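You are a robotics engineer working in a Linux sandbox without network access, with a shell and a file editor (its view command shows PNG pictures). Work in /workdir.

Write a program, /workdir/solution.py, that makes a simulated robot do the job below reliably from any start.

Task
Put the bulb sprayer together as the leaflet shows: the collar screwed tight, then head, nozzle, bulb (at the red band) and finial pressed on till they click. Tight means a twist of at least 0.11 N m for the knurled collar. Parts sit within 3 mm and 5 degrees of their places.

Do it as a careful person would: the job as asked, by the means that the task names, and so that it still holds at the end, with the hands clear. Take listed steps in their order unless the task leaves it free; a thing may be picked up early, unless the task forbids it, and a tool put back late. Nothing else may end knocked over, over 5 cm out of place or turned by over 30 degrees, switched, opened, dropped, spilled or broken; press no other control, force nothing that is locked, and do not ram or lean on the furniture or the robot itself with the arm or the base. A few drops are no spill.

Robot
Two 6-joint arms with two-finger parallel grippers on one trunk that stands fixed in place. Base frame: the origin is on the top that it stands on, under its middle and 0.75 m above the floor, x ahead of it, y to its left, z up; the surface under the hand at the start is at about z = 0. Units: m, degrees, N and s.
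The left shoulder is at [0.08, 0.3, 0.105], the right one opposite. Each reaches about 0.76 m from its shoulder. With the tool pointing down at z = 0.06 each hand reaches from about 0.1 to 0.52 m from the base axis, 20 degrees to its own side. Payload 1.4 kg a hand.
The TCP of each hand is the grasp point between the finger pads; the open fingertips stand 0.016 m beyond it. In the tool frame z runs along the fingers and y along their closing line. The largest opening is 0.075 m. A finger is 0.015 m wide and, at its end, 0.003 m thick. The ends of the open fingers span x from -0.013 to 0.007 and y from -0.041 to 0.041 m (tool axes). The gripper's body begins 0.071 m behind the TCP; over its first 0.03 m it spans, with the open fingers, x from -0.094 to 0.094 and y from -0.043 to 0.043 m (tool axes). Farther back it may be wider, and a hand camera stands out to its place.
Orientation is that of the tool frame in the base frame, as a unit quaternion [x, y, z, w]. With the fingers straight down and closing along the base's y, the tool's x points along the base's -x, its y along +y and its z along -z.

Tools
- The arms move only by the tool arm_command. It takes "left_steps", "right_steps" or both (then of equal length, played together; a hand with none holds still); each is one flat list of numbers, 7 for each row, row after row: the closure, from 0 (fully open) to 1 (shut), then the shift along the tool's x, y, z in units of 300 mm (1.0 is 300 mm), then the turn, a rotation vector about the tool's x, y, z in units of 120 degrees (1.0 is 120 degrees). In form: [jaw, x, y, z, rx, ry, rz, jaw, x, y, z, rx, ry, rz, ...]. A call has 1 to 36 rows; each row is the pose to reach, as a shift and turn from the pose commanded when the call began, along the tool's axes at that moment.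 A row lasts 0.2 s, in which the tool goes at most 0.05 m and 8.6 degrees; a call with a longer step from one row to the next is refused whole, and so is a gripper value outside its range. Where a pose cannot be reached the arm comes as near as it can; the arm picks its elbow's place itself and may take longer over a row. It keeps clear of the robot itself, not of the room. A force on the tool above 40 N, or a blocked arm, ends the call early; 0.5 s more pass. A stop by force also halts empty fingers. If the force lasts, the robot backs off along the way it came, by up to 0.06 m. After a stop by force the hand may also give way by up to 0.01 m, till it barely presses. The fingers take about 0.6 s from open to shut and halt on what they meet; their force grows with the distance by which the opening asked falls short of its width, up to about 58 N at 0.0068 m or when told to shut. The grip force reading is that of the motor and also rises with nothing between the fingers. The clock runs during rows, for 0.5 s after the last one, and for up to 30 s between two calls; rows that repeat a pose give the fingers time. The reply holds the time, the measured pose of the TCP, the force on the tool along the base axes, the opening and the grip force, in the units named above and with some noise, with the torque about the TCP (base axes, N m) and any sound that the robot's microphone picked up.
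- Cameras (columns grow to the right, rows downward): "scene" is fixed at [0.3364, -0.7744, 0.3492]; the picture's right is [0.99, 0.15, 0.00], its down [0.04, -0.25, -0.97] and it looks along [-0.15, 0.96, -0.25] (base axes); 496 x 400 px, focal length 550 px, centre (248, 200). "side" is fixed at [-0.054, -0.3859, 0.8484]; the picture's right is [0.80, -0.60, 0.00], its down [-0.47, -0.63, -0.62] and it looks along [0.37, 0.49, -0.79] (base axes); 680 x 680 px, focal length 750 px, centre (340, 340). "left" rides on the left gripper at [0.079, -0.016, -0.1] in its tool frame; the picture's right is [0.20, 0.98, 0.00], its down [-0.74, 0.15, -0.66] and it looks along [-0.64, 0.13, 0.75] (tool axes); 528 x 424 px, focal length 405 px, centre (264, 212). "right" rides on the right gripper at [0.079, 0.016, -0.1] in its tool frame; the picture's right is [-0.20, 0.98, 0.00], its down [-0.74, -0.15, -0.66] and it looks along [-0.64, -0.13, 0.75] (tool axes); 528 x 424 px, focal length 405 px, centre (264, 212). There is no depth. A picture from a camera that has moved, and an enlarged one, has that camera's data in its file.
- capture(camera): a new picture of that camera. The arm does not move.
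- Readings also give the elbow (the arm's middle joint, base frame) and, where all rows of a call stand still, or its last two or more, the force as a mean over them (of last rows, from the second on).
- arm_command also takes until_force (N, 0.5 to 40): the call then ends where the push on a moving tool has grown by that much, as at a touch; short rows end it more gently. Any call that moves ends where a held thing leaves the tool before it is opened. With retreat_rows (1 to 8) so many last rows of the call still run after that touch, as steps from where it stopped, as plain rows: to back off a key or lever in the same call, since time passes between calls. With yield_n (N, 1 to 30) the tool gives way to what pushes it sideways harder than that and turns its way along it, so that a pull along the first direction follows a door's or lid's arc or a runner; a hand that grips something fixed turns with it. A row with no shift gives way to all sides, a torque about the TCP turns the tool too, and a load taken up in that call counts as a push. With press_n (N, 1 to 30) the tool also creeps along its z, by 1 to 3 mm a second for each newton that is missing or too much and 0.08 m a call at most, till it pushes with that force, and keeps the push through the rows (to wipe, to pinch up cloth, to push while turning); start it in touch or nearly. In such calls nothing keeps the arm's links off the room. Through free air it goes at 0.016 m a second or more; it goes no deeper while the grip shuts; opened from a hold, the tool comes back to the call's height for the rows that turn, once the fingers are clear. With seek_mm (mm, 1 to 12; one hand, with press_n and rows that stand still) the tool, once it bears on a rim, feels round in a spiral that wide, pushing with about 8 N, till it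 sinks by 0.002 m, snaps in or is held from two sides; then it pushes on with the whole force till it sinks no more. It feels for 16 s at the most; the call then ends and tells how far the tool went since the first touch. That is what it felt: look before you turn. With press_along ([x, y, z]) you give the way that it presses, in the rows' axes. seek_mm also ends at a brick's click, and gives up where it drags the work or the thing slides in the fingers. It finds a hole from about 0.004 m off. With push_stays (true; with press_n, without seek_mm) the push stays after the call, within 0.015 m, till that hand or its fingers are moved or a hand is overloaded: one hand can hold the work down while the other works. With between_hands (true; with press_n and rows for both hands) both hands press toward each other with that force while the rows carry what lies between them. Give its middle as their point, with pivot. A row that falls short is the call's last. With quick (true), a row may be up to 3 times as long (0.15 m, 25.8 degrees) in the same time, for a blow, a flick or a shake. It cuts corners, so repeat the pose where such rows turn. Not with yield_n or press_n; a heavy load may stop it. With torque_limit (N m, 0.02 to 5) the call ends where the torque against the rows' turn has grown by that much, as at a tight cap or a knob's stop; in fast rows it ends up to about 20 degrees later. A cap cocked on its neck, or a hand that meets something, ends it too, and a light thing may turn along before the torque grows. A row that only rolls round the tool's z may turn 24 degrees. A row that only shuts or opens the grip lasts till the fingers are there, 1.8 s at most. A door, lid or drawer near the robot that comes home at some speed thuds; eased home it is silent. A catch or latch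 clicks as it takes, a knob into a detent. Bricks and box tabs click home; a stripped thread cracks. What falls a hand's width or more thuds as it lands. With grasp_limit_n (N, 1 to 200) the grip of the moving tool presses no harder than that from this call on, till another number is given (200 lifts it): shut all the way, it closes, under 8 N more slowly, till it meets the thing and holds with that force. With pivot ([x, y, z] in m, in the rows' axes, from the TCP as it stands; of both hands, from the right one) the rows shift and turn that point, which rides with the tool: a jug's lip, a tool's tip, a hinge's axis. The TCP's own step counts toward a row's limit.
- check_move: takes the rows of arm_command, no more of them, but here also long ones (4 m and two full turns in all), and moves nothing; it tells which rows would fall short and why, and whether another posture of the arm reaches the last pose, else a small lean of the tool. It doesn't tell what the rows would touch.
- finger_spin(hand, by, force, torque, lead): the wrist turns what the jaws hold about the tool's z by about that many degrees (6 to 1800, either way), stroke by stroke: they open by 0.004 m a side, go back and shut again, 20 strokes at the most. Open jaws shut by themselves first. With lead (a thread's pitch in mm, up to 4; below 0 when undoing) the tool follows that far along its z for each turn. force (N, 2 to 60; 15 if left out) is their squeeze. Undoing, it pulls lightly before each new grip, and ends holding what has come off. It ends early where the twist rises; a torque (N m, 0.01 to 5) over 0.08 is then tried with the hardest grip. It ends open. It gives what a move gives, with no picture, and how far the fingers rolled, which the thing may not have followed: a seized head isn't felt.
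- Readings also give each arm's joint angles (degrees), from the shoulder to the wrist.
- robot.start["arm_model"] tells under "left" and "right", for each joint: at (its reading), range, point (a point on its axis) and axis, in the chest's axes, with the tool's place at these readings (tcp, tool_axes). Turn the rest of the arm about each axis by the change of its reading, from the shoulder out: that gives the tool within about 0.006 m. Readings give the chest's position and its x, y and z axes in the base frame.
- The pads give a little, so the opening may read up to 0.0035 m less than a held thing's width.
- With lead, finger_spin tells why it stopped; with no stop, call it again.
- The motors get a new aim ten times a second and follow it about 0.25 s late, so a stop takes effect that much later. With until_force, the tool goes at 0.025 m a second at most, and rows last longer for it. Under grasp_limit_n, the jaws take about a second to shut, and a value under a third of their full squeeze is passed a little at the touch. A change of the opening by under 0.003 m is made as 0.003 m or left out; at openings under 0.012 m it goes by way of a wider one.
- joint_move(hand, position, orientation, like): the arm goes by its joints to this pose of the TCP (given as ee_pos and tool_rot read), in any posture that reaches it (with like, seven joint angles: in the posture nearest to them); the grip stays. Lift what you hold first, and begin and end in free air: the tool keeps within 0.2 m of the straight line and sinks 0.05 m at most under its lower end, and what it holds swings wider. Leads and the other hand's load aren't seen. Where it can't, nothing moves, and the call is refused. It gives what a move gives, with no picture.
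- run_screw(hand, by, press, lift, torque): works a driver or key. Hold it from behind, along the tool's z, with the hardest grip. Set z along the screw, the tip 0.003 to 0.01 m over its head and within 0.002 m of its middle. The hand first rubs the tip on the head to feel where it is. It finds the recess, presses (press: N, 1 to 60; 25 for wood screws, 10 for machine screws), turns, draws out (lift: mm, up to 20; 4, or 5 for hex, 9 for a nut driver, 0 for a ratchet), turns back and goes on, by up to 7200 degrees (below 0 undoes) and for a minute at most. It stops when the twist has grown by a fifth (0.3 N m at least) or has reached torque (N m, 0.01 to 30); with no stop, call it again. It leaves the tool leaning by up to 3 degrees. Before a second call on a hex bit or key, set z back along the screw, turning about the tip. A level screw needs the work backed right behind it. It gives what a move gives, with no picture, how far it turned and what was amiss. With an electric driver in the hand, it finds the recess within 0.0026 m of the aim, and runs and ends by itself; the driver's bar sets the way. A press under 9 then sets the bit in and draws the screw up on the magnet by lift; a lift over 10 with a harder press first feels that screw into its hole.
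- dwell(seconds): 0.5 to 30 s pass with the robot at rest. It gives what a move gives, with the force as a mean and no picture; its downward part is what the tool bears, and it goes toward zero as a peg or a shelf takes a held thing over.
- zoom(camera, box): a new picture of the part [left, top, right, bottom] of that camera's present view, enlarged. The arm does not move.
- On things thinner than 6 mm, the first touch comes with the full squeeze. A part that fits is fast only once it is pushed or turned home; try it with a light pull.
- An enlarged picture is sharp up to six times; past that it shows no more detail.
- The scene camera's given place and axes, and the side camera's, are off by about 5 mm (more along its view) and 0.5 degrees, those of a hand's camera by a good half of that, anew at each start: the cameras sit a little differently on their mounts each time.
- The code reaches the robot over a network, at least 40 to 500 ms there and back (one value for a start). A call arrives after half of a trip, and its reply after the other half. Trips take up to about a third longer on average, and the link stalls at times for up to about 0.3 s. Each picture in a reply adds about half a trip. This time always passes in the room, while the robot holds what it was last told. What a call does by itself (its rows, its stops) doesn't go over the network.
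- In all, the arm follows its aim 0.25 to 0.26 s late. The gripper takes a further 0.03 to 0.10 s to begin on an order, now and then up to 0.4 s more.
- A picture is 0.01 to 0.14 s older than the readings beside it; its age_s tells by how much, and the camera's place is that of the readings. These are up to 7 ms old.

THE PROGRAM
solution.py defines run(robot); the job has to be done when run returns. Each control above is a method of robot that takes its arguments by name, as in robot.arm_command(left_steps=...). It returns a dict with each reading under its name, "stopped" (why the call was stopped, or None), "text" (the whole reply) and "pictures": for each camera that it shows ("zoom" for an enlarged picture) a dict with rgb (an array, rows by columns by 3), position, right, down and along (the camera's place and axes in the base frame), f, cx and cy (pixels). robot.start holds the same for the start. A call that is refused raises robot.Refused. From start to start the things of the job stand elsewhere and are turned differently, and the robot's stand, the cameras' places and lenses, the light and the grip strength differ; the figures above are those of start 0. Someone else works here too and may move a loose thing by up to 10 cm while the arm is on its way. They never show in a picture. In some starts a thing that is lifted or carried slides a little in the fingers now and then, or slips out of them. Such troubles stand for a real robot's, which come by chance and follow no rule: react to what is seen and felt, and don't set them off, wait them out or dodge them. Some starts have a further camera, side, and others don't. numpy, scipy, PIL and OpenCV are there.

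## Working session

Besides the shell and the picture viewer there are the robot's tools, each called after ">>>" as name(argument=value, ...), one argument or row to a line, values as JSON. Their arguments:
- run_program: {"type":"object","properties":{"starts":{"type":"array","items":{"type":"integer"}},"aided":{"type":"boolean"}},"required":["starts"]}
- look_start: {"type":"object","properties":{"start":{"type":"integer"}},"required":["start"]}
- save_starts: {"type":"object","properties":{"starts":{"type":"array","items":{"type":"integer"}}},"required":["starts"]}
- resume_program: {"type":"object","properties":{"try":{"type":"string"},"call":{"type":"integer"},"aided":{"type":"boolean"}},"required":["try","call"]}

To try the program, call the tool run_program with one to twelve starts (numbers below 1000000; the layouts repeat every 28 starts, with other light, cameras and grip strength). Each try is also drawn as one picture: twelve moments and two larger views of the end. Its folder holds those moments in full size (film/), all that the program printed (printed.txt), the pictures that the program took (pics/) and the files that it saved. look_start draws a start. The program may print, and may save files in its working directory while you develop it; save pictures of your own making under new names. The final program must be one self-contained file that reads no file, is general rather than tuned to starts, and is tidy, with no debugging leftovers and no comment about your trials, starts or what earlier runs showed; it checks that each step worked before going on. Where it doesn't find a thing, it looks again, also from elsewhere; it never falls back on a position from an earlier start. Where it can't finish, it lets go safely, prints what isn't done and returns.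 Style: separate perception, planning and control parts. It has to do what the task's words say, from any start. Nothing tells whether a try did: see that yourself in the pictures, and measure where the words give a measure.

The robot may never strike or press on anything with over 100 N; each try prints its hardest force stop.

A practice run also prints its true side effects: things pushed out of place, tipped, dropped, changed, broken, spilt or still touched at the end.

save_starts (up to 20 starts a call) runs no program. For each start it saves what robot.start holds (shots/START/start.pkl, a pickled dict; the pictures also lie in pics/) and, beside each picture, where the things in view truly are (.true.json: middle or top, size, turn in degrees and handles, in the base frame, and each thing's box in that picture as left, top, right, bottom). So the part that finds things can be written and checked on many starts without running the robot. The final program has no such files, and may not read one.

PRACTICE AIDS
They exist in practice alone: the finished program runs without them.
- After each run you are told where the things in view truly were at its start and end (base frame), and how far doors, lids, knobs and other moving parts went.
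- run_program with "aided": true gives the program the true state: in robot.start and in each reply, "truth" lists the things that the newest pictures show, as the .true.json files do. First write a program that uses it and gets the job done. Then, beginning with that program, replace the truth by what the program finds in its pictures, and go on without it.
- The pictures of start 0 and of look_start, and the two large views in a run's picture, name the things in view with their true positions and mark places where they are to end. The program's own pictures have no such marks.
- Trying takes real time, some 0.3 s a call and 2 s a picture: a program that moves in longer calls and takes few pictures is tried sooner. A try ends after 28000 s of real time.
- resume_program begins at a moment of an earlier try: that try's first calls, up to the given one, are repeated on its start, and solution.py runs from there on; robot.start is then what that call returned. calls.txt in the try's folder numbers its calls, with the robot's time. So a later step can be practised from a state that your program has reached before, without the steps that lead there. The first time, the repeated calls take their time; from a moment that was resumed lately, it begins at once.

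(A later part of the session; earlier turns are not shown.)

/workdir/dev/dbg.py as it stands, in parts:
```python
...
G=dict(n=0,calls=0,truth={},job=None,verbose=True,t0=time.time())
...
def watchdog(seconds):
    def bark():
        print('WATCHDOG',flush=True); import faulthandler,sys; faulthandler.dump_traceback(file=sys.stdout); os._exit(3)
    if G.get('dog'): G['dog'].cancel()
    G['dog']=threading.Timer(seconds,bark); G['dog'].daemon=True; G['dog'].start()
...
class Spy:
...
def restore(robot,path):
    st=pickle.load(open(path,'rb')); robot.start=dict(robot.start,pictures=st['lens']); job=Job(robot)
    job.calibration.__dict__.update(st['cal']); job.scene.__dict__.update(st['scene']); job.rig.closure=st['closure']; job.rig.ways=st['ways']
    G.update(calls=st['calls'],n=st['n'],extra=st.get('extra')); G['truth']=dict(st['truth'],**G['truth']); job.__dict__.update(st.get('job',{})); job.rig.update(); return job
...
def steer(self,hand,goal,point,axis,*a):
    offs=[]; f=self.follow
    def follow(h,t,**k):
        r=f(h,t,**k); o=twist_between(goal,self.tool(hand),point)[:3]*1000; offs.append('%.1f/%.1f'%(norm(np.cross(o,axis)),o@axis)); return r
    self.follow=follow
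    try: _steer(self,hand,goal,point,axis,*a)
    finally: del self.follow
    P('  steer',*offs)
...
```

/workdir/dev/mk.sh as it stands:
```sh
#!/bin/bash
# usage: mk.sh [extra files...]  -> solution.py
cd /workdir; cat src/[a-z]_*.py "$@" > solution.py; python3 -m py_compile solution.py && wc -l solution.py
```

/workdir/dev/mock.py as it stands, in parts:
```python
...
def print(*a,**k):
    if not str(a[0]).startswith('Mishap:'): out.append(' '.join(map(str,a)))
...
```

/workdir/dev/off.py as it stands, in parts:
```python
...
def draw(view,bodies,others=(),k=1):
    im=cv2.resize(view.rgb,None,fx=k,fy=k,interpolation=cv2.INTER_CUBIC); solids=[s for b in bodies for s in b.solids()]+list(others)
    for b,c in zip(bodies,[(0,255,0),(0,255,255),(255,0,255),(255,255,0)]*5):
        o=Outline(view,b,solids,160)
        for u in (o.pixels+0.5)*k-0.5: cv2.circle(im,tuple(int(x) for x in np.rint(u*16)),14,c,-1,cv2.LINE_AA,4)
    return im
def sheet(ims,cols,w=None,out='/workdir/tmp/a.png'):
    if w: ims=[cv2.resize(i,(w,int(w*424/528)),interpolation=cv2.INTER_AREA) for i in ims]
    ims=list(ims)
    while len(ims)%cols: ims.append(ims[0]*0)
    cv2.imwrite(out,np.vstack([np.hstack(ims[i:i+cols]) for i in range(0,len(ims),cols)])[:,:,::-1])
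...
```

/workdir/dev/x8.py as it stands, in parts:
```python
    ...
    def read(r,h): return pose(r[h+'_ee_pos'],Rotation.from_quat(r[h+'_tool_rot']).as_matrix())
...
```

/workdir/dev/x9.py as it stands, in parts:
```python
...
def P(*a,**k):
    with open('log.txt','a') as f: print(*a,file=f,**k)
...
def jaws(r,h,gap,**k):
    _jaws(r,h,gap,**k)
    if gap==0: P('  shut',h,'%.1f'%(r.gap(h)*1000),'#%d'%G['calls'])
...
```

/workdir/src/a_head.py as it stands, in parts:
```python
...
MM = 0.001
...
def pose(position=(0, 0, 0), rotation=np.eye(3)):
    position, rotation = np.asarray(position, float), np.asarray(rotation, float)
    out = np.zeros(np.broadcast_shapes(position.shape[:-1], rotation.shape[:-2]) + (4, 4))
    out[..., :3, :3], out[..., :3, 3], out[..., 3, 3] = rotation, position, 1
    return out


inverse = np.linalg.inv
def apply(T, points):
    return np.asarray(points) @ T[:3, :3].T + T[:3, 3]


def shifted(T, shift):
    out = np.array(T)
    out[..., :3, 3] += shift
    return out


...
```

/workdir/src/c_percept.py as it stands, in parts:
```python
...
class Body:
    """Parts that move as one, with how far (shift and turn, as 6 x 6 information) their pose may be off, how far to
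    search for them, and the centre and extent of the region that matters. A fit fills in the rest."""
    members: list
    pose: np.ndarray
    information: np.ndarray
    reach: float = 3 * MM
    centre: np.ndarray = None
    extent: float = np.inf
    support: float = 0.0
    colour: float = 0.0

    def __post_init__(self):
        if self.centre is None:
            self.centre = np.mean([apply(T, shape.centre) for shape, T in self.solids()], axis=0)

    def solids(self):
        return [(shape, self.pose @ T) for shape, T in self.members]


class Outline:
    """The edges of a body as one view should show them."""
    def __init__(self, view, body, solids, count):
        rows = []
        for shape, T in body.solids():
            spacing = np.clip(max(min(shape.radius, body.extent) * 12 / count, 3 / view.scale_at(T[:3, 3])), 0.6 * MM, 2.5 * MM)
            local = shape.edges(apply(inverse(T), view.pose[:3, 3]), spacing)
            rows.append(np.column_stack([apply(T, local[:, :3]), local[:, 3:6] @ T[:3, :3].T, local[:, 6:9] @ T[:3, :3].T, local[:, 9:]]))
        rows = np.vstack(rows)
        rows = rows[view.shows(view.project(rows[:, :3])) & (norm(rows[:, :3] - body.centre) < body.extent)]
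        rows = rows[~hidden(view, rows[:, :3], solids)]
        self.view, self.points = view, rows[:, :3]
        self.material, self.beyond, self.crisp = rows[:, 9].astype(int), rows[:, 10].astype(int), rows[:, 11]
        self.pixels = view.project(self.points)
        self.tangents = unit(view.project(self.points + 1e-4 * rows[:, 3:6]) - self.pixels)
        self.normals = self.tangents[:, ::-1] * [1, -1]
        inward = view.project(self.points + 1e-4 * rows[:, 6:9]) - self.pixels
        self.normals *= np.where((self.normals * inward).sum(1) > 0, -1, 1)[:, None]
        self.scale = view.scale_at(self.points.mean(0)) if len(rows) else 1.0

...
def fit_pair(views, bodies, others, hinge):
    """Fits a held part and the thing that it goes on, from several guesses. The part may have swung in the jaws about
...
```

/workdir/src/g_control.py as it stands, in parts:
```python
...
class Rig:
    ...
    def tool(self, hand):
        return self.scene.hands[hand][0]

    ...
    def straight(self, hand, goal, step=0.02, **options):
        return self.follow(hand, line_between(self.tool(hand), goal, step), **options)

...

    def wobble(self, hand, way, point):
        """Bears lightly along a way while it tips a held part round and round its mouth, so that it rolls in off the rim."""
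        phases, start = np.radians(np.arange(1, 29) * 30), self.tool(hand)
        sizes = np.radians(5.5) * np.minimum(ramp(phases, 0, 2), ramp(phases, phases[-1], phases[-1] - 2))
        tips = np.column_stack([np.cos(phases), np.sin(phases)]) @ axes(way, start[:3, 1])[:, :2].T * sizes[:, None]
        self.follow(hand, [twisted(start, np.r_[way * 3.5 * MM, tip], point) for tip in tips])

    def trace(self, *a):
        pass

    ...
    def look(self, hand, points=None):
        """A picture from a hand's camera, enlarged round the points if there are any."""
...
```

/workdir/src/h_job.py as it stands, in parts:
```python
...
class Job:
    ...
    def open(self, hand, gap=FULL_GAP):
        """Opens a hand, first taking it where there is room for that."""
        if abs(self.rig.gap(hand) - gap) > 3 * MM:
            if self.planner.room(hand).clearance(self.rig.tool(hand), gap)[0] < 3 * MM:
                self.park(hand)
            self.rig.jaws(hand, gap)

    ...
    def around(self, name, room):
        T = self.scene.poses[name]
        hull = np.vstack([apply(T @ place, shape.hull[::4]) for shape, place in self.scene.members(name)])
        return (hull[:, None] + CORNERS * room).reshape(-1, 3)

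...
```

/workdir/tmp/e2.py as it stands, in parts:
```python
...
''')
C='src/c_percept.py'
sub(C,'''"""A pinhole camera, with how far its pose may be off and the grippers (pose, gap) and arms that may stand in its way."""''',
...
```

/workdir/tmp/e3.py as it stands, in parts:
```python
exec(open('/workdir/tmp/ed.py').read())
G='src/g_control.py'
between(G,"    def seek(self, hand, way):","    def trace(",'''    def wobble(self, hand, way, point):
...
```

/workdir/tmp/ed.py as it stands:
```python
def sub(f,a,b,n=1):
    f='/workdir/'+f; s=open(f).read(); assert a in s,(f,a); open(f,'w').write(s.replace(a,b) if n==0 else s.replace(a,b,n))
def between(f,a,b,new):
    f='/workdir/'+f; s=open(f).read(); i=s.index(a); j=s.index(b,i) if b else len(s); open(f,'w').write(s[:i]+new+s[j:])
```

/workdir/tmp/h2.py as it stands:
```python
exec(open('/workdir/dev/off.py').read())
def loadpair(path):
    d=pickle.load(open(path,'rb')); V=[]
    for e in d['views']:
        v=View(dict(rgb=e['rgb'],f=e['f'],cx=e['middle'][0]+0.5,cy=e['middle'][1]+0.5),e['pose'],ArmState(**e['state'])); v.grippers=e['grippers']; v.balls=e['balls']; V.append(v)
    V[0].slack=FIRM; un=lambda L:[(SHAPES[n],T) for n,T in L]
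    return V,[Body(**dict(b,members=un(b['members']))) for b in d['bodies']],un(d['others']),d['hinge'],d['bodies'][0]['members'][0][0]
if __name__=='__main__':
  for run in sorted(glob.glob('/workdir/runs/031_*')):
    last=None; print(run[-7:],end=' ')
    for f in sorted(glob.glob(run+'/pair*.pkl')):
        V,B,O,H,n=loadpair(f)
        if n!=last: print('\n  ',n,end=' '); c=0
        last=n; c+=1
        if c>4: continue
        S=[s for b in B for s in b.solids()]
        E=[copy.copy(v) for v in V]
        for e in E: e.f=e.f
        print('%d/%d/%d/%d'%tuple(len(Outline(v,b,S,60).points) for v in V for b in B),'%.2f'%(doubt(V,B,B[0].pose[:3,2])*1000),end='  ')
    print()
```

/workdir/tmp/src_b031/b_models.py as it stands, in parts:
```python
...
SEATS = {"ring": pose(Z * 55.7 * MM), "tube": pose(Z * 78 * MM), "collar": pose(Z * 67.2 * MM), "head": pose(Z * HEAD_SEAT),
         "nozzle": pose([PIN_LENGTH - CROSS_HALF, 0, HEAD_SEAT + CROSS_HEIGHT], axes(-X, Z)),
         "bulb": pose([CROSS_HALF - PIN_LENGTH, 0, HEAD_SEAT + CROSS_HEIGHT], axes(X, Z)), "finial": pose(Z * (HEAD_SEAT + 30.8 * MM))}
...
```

View /workdir/tmp/a.png

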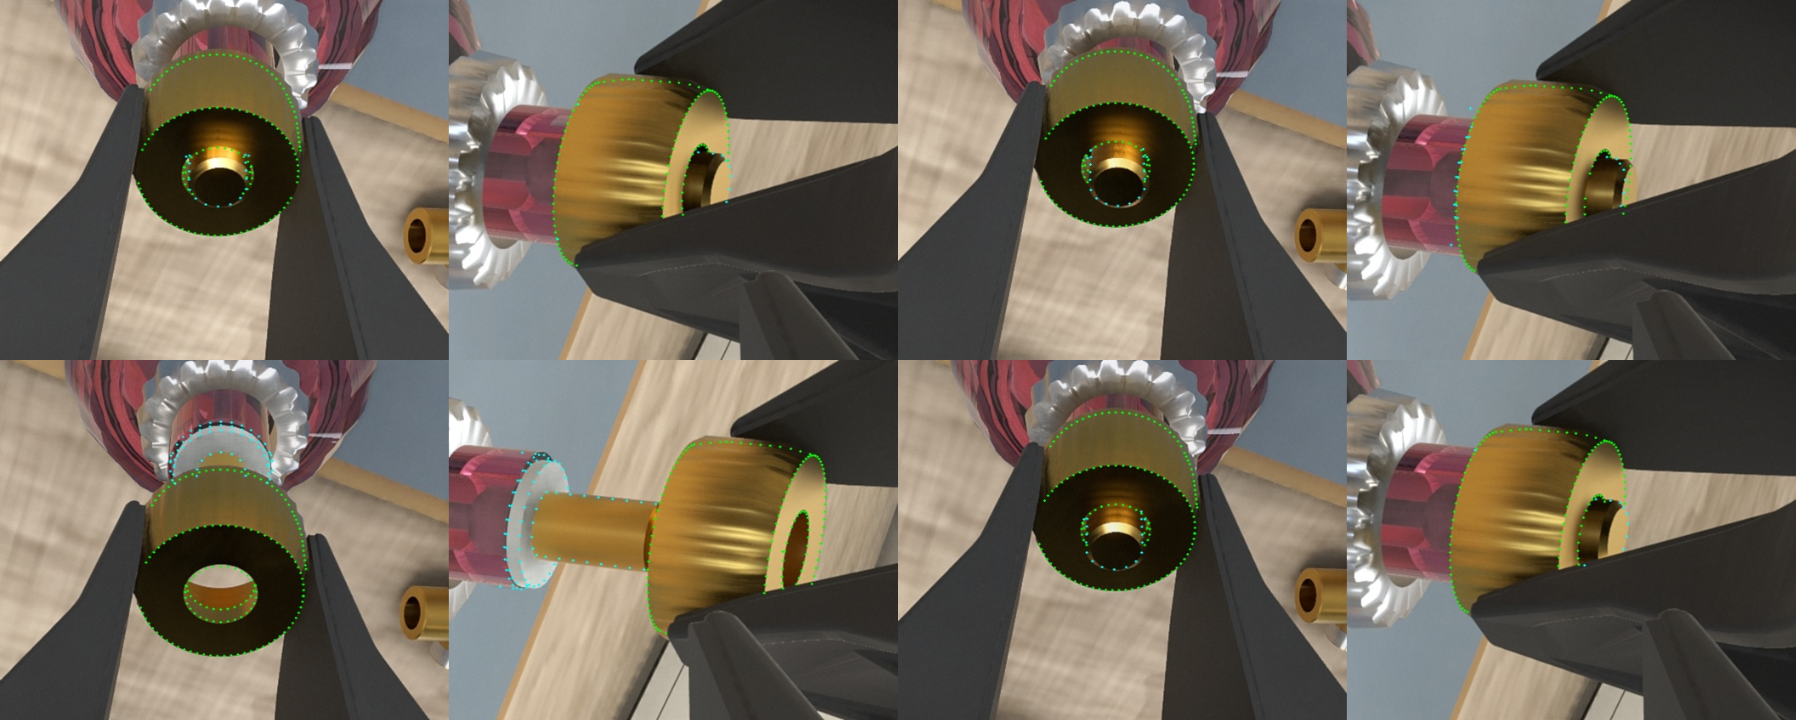

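```bash
cd /workdir; cat > tmp/e4.py <<'E'
exec(open('/workdir/tmp/ed.py').read())
C='src/c_percept.py'
sub(C,'''search for them, and the centre and extent of the region that matters. A fit fills in the rest."""''',
 '''search for them, the centre and extent of the region that matters, and how many of the parts are not loose.
    A fit fills in the rest."""''')
sub(C,"    extent: float = np.inf\n","    extent: float = np.inf\n    fast: int = None\n")
sub(C,'''        for shape, T in body.solids():
            spacing =''','''        for shape, T in body.solids()[:body.fast]:
            spacing =''')
between('src/g_control.py',"    def wobble(","    def trace(","")
E
python3 tmp/e4.py; cat > tmp/h3.py <<'E'
exec(open('/workdir/tmp/h2.py').read().split("if __name__")[0])
ims=[]
for run in sys.argv[2:]:
    for f in sorted(glob.glob('/workdir/runs/'+run+'/pair*.pkl')):
        V,B,O,H,n=loadpair(f)
        if n!='collar': continue
        F=B[1].pose; sh=apply(inverse(F@SEATS['collar']),B[0].pose[:3,3])
        out=[]
        for ext in eval(sys.argv[1]):
            V,B,O,H,n=loadpair(f)
            B=[replace(B[0],centre=apply(F,Z*0.075)),replace(B[1],centre=apply(F,Z*0.075),extent=ext,fast=1)]
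            p,b=fit_pair(V,B,O,H); d=p.pose[:3,3]-b.pose[:3,3]
            out.append('%s s%.2f c%.2f n%d/%d'%(np.round((d-Z*0.0672)*1000,1),b.support,b.colour,*[len(Outline(v,b,p.solids()+b.solids(),160).points) for v in V]))
        print(run[-2:],f[-7:-4],np.round(F[:3,:3]@sh*1000,1),*out,sep='  ',flush=True)
        if f[-7:-4] in('245','148'): ims+=[draw(v,[p,b],O) for v in V]
if ims: sheet(ims,2)
E
(timeout 280 python3 tmp/h3.py "(0.02,0.06)" 034_start44 031_start39 031_start51 031_start50 031_start34 031_start53 > tmp/o1.txt & timeout 280 python3 tmp/h3.py "(0.02,0.06)" 031_start30 031_start28  > tmp/o2.txt; wait); cat tmp/o1.txt tmp/o2.txt
```

```text
44  197  [-0.  -0.  11.4]  [ 0.3  1.2 11.8] s0.58 c0.86 n9/27  [-0.1  1.  10.2] s0.71 c0.88 n37/12
44  203  [-0.   0.7 11.1]  [ 0.3  1.6 11.7] s0.62 c0.89 n8/25  [0.7 2.3 9.8] s0.64 c0.88 n37/13
44  207  [ 2.8  0.8 10.3]  [ 1.8  1.8 11.2] s0.74 c0.88 n3/26  [ 3.4  2.7 10.7] s0.65 c0.84 n35/20
44  213  [ 0.9  1.7 11.8]  [ 0.1  2.2 11.5] s0.77 c0.88 n9/27  [ 0.9  3.4 11.1] s0.66 c0.88 n39/19
44  217  [ 2.   0.6 11.6]  [ 1.5  1.3 11.5] s0.65 c0.86 n7/27  [ 2.2  3.  10.8] s0.63 c0.87 n36/20
44  222  [-0.1  1.1 12.6]  [-3.3  0.5 12.8] s0.55 c0.88 n30/26  [-0.1  2.8 11.2] s0.63 c0.87 n39/20
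44  226  [ 1.8  0.3 10.8]  [ 0.1  2.3 11.5] s0.80 c0.87 n7/24  [ 1.7  3.1 10.9] s0.64 c0.87 n36/20
44  231  [ 0.4  0.5 12.5]  [-3.2  0.  13. ] s0.46 c0.88 n30/25  [ 0.6  2.9 11.4] s0.64 c0.87 n38/21
44  235  [ 3.3  1.6 11.1]  [ 3.   2.4 10.8] s0.61 c0.79 n1/28  [ 2.   3.1 10.9] s0.66 c0.86 n36/20
44  241  [ 0.6  0.3 12.3]  [-3.1 -0.1 13. ] s0.43 c0.85 n29/25  [ 1.4  3.2 11. ] s0.62 c0.87 n40/20
44  245  [ 2.8  1.2 11. ]  [ 1.   2.2 11.3] s0.67 c0.85 n5/27  [ 2.6  3.1 10.7] s0.63 c0.85 n36/21
39  118  [ 1.1  1.4 38.5]  [ 2.   1.4 38. ] s0.80 c0.96 n58/38  [ 0.5  1.2 38.1] s0.66 c0.94 n85/22
39  122  [ 0.7  0.2 34. ]  [ 0.7  1.2 34.4] s0.80 c0.94 n53/36  [-0.5  1.  34.3] s0.62 c0.93 n76/22
39  125  [1.6 0.5 3.4]  [ 0.4 -0.   4.5] s0.00 c0.87 n4/7  [-1.6 -0.7  4.3] s0.59 c0.86 n32/4
51  134  [-0.1  0.5 37.8]  [-0.3  0.9 38.1] s0.86 c0.95 n53/37  [ 0.2  0.7 38. ] s0.64 c0.91 n78/22
51  137  [-1.8 -0.9 35.7]  [-0.1 -0.1 35.8] s0.85 c0.97 n53/35  [ 1.  -0.8 35.8] s0.67 c0.93 n74/20
51  140  [-1.  -0.6  3.8]  [-1.5 -0.7  3.1] s0.00 c0.80 n3/5  [-1.  -0.5  2.4] s0.67 c0.83 n33/2
50  153  [-1.5  0.5 39.9]  [-1.9  2.9 39.4] s0.79 c0.95 n57/38  [-1.7  3.3 39.5] s0.66 c0.93 n83/22
50  158  [-1.2 -0.7 32.4]  [-1.3  0.1 32.7] s0.71 c0.93 n53/39  [-0.5  0.1 32.8] s0.65 c0.92 n74/23
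50  161  [ 0.6 -0.8  3.9]  [ 0.3 -1.1  3.3] s0.00 c0.83 n2/5  [-1.8  0.3  4.6] s0.39 c0.76 n38/4
34  156  [ 0.2 -0.4 37.2]  [-1.2 -1.3 37.5] s0.82 c0.96 n55/43  [-1.6 -0.6 37.6] s0.61 c0.95 n77/25
34  165  [ 0.  -0.2 33.7]  [-0.3  0.  34.5] s0.86 c0.94 n51/43  [-0.5 -1.4 34.2] s0.65 c0.93 n70/25
34  168  [-0.2 -0.3  3.6]  [-0.9 -0.3  4. ] s0.00 c0.82 n0/6  [-1.5 -0.2  3.7] s0.59 c0.84 n29/4
53  135  [ 0.6  1.3 38.6]  [-0.5  1.5 36.8] s0.85 c0.95 n50/37  [-0.1  1.6 37. ] s0.75 c0.95 n79/22
53  141  [-0.4 -0.2 32.3]  [ 0.8 -1.4 32.3] s0.83 c0.93 n49/41  [ 1.9 -1.1 32.3] s0.67 c0.93 n74/25
53  146  [-1.1 -0.4 33.9]  [ 0.2 -0.2 33.7] s0.86 c0.95 n51/39  [ 1.1  0.3 33.6] s0.68 c0.94 n74/23
53  152  [-0.5 -0.6 33.1]  [ 0.7 -1.1 33.2] s0.79 c0.94 n51/39  [ 1.3 -0.7 33.2] s0.67 c0.94 n75/23
53  155  [-0.5 -0.1 10.4]  [-0.8 -0.4 10. ] s0.64 c0.86 n11/14  [-1.1  0.3 10. ] s0.56 c0.86 n38/12
53  163  [-0.1 -0.1 12.5]  [-0.5  0.4 13.5] s0.67 c0.84 n11/35  [ 1.3  0.8 12.7] s0.63 c0.85 n40/20
53  166  [ 0.4 -0.7  3.5]  [ 0.3 -0.7  3.3] s0.00 c0.71 n1/5  [0.2 0.5 2.9] s0.60 c0.80 n32/10
30  131  [-1.1  0.  39.5]  [-2.7  0.7 39.8] s0.80 c0.95 n56/38  [-2.7  2.4 39.8] s0.59 c0.91 n80/22
30  136  [-0.7 -0.6 33.7]  [-0.8 -1.6 33.9] s0.91 c0.94 n50/38  [ 0.6 -0.8 33.9] s0.66 c0.91 n76/23
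30  140  [-1.4 -0.3 33.1]  [-0.1 -0.1 32.4] s0.91 c0.95 n49/38  [ 1.3  0.8 32.4] s0.59 c0.89 n73/22
30  143  [-0.3  0.9  9.7]  [ 0.5 -2.1  9.8] s0.82 c0.82 n8/14  [1.5 1.  9.3] s0.57 c0.86 n36/8
30  148  [-0.3  0.3 13. ]  [ 0.2  0.3 14.3] s0.71 c0.87 n11/40  [ 0.   1.5 11.8] s0.70 c0.90 n41/19
30  157  [ 0.3 -0.3 12.9]  [-0.2  0.4 12. ] s0.58 c0.88 n11/34  [-0.5  0.3 12.1] s0.56 c0.85 n42/20
30  160  [ 0.3 -1.8 11.3]  [ 0.5 -1.6 12. ] s0.71 c0.75 n10/27  [1.5 2.2 9.1] s0.56 c0.84 n34/8
30  165  [ 0.2  0.1 14.7]  [ 0.4  0.5 14.3] s0.63 c0.88 n12/42  [-0.2  0.6 14.4] s0.58 c0.86 n40/25
30  172  [-0.1 -0.1 13.6]  [-0.1  0.4 12.9] s0.69 c0.81 n12/39  [ 0.2  0.4 12.9] s0.56 c0.81 n41/23
30  175  [-0.4  1.5 11. ]  [-0.9 -0.  11.8] s0.57 c0.84 n11/29  [-0.2  2.2  9.4] s0.53 c0.84 n35/8
30  181  [ 0.4 -0.  39.8]  [ 0.8  1.6 38.7] s0.72 c0.96 n53/39  [ 0.2  0.9 39. ] s0.58 c0.91 n80/23
30  186  [-1.9  0.  33.3]  [ 0.   0.9 32.9] s0.76 c0.94 n48/40  [ 0.   0.2 33.3] s0.61 c0.90 n75/24
30  189  [-0.3 -0.6  3.3]  [-0.6 -0.8  2.9] s0.00 c0.76 n1/4  [ 0.  -1.   2.8] s0.46 c0.80 n35/5
28  144  [ 1.4 -0.2 38.4]  [ 0.8  1.7 37.9] s0.84 c0.96 n56/38  [ 1.3  2.  38. ] s0.74 c0.95 n78/23
28  149  [-0.6 -0.4 32.6]  [ 0.3  1.  32.6] s0.90 c0.95 n49/37  [ 2.6  1.4 32.6] s0.70 c0.95 n72/22
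28  152  [-0.7  0.9  9.6]  [ 0.8  3.1 11. ] s0.59 c0.78 n4/26  [1.4 1.2 8.8] s0.69 c0.80 n36/8
28  157  [ 0.1  0.6 13.7]  [-0.6 -1.  15. ] s0.71 c0.85 n18/40  [ 1.9  2.  14. ] s0.46 c0.81 n40/22
28  165  [ 0.1  0.4 12.9]  [-0.7  0.1 12.4] s0.66 c0.85 n12/35  [ 1.7  1.  11.9] s0.48 c0.82 n42/20
28  174  [ 0.5  0.  12.2]  [-0.5 -0.5 12.5] s0.67 c0.87 n12/33  [ 2.1  0.6 12. ] s0.43 c0.83 n41/19
28  178  [ 0.  -0.1 13.4]  [-0.8 -0.4 13.5] s0.67 c0.80 n14/40  [ 1.7  0.6 13. ] s0.45 c0.79 n40/21
28  181  [ 0.3  1.3 11.8]  [-0.4  2.3 11.6] s0.60 c0.84 n10/33  [ 2.4  2.4 11.3] s0.51 c0.79 n38/19
28  185  [-0.3 -0.2 15.7]  [-1.7 -1.2 15.5] s0.60 c0.86 n31/41  [-0.2  0.3 15.1] s0.49 c0.85 n43/24
28  188  [-0.5  0.7  9.6]  [-0.8  0.8  9.5] s0.55 c0.84 n10/14  [0.9 1.4 8.3] s0.58 c0.82 n36/7
28  194  [ 0.5  0.2 39.1]  [-0.4  1.8 38.8] s0.68 c0.94 n53/39  [ 0.6  1.4 38.6] s0.52 c0.94 n79/23
28  200  [-1.3  0.4 33.1]  [-0.2  0.8 32.9] s0.60 c0.94 n50/41  [ 0.8  1.8 33. ] s0.55 c0.92 n77/24
28  203  [-0.3  1.  11. ]  [-1.1  0.3 10.9] s0.60 c0.89 n11/14  [ 0.6  1.7 10. ] s0.54 c0.89 n40/10
28  208  [ 0.1  0.1 14.9]  [-1.1 -0.9 15.4] s0.61 c0.91 n31/41  [ 1.4  1.4 14.1] s0.60 c0.89 n44/26
28  216  [ 0.1  0.1 14.6]  [-1.1 -1.  15.2] s0.74 c0.91 n29/41  [ 0.2  0.2 14.6] s0.65 c0.89 n44/24
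28  219  [0.6 0.9 3.7]  [0.4 0.7 3.4] s0.00 c0.76 n0/5  [-0.2  0.3  3.5] s0.55 c0.82 n31/4
```

```bash
cd /workdir; cat > dev/x10.py <<'E'
def run(robot):
    watchdog(400)
    robot=Spy(robot); job=restore(robot,'/workdir/runs/031_start44/ck_mishap195.pkl'); sc,rig,pl=job.scene,job.rig,job.planner
    hand,name='left','collar'; t0=time.time()
    def tr(tag):
        rig.look('right',job.around('flacon',0.01)); T=G['truth']; f=np.array(T['flacon']['centre']); c=(np.array(T['collar']['centre'])-f)*1000-Z*36
        P(tag,'collar',c,T['collar']['tilt'],'tube',(np.array(T['tube']['centre'])-f)*1000-Z*19,T['tube']['tilt']); return c
    try:
        for k,d in enumerate([None,(1.2,0),(0,1.5),(-1.5,0),(0,-1.5),(1.5,1.5),(-1,1),(0,2),(2,0),(-1,-1)]):
            c=tr('held')
            if d:
                t=rig.tool(hand); rig.straight(hand,shifted(t,Z*(17-c[2])*MM)); c=tr('up')
                t=shifted(rig.tool(hand),np.r_[np.array(d)-c[:2],13-c[2]]*MM); rig.steer(hand,t,t[:3,3],Z,0.5*MM,1.5*MM,3); c=tr('TRY %s'%(d,))
            z=c[2]; rig.jaws(hand,0.0274+0.006); c=tr('  open')
            if c[2]>7:
                rig.jaws(hand,0); rig.jaws(hand,0.0274+0.006); c=tr('  again')
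            rig.straight(hand,shifted(rig.tool(hand),Z*(c[2]-z)*MM)); rig.jaws(hand,0)
            if time.time()-t0>130: break
    except Exception: P(traceback.format_exc())
E
dev/mk.sh dev/dbg.py dev/x9.py dev/x10.py
```

```text
2435 solution.py
```

>>> resume_program(
  try="031_start44",
  call=195,
  aided=true,
)

```text
start 44: the program ran to its end; ended at 375 s after 101 calls; force stops 0; side effects: at collar is still touched; picture: runs/035_start44/film.png
truly, at the start (base frame, m): cut glass flacon middle [0.308, 0.085, 0.048], turned 61.0 degrees; fluted neck ring middle [0.265, 0.339, 0.011], turned 143.0 degrees; dip tube middle [0.358, 0.27, 0.052], turned -90.0 degrees; knurled collar middle [0.407, 0.171, 0.017], turned 7.0 degrees; spray head middle [0.169, -0.094, 0.008], turned 10.0 degrees; spray nozzle middle [0.268, -0.161, 0.023], turned 166.0 degrees; netted bulb middle [0.378, -0.134, 0.029], turned 92.0 degrees; enamel finial middle [0.184, 0.229, 0.009], turned 126.0 degrees; sprayer kit board middle [0.313, 0.05, 0.036], turned -90.0 degrees; sprayer leaflet middle [0.586, -0.008, 0.133], turned -103.0 degrees
truly, at the end (base frame, m): cut glass flacon middle [0.219, 0.03, 0.048], turned 61.0 degrees; fluted neck ring middle [0.219, 0.031, 0.07], turned -1.0 degrees; dip tube middle [0.219, 0.03, 0.067], turned -86.0 degrees; knurled collar middle [0.219, 0.03, 0.088], turned -49.0 degrees; spray head middle [0.169, -0.094, 0.008], turned 10.0 degrees; spray nozzle middle [0.268, -0.161, 0.023], turned 168.0 degrees; netted bulb middle [0.378, -0.134, 0.029], turned 91.0 degrees; sprayer kit board middle [0.313, 0.05, 0.036], turned -90.0 degrees; sprayer leaflet middle [0.586, -0.008, 0.133], turned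 -103.0 degrees
```

```bash
cd /workdir; cut -c1-160 runs/035_start44/log.txt | grep -v "shut\|steer"
```

```text
held collar [-1.  1. 11.] 0 tube [0. 1. 0.] 0
  open collar [0. 0. 4.] 0 tube [0. 1. 0.] 0
held collar [0. 0. 4.] 1 tube [ 0. -1.  0.] 0
up collar [ 1.  0. 14.] 1 tube [0. 0. 0.] 0
TRY (1.2, 0) collar [ 1.  0. 14.] 1 tube [0. 0. 0.] 0
  open collar [0. 0. 4.] 0 tube [ 0. -1.  0.] 0
held collar [0. 0. 4.] 0 tube [0. 0. 0.] 0
up collar [ 0. -1. 15.] 0 tube [0. 0. 0.] 0
TRY (0, 1.5) collar [ 1.  2. 14.] 0 tube [-1. -1.  1.] 5
  open collar [0. 0. 4.] 0 tube [0. 0. 0.] 0
held collar [0. 1. 5.] 1 tube [0. 1. 0.] 1
up collar [ 1. -1. 16.] 1 tube [1. 0. 0.] 0
TRY (-1.5, 0) collar [-1.  1. 13.] 1 tube [0. 1. 0.] 0
  open collar [0. 0. 4.] 0 tube [ 0. -1.  0.] 0
held collar [0. 0. 4.] 0 tube [0. 0. 0.] 0
up collar [ 1. -1. 16.] 0 tube [ 0. -1.  0.] 0
TRY (0, -1.5) collar [ 1. -1. 14.] 0 tube [ 0. -1.  0.] 0
  open collar [0. 0. 4.] 0 tube [ 0. -1.  0.] 0
held collar [0. 0. 4.] 0 tube [0. 0. 0.] 0
up collar [ 1. -1. 17.] 0 tube [1. 0. 0.] 0
TRY (1.5, 1.5) collar [ 1.  1. 13.] 0 tube [1. 1. 0.] 0
  open collar [0. 0. 4.] 0 tube [0. 0. 0.] 0
held collar [0. 1. 4.] 0 tube [-1.  1.  0.] 0
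up collar [ 2. -2. 16.] 0 tube [ 0. -1.  0.] 2
TRY (-1, 1) collar [-1.  2. 13.] 0 tube [ 1. -1.  1.] 4
  open collar [0. 0. 4.] 0 tube [0. 0. 0.] 0
held collar [0. 1. 4.] 1 tube [0. 1. 0.] 1
up collar [ 1.  1. 16.] 1 tube [0. 0. 0.] 0
TRY (0, 2) collar [ 0.  2. 14.] 1 tube [0. 0. 0.] 2
  open collar [0. 0. 4.] 0 tube [0. 0. 0.] 0
held collar [0. 0. 5.] 1 tube [0. 0. 0.] 1
up collar [ 1. -1. 13.] 0 tube [ 0. -1.  0.] 0
TRY (2, 0) collar [ 2.  0. 14.] 0 tube [-1. -1.  1.] 4
  open collar [0. 0. 4.] 0 tube [ 0. -1.  0.] 0
held collar [0. 0. 4.] 0 tube [0. 0. 0.] 0
up collar [ 2. -1. 15.] 0 tube [1. 0. 0.] 0
TRY (-1, -1) collar [-1.  1. 13.] 0 tube [0. 0. 0.] 2
  open collar [0. 0. 4.] 0 tube [0. 0. 0.] 0
```

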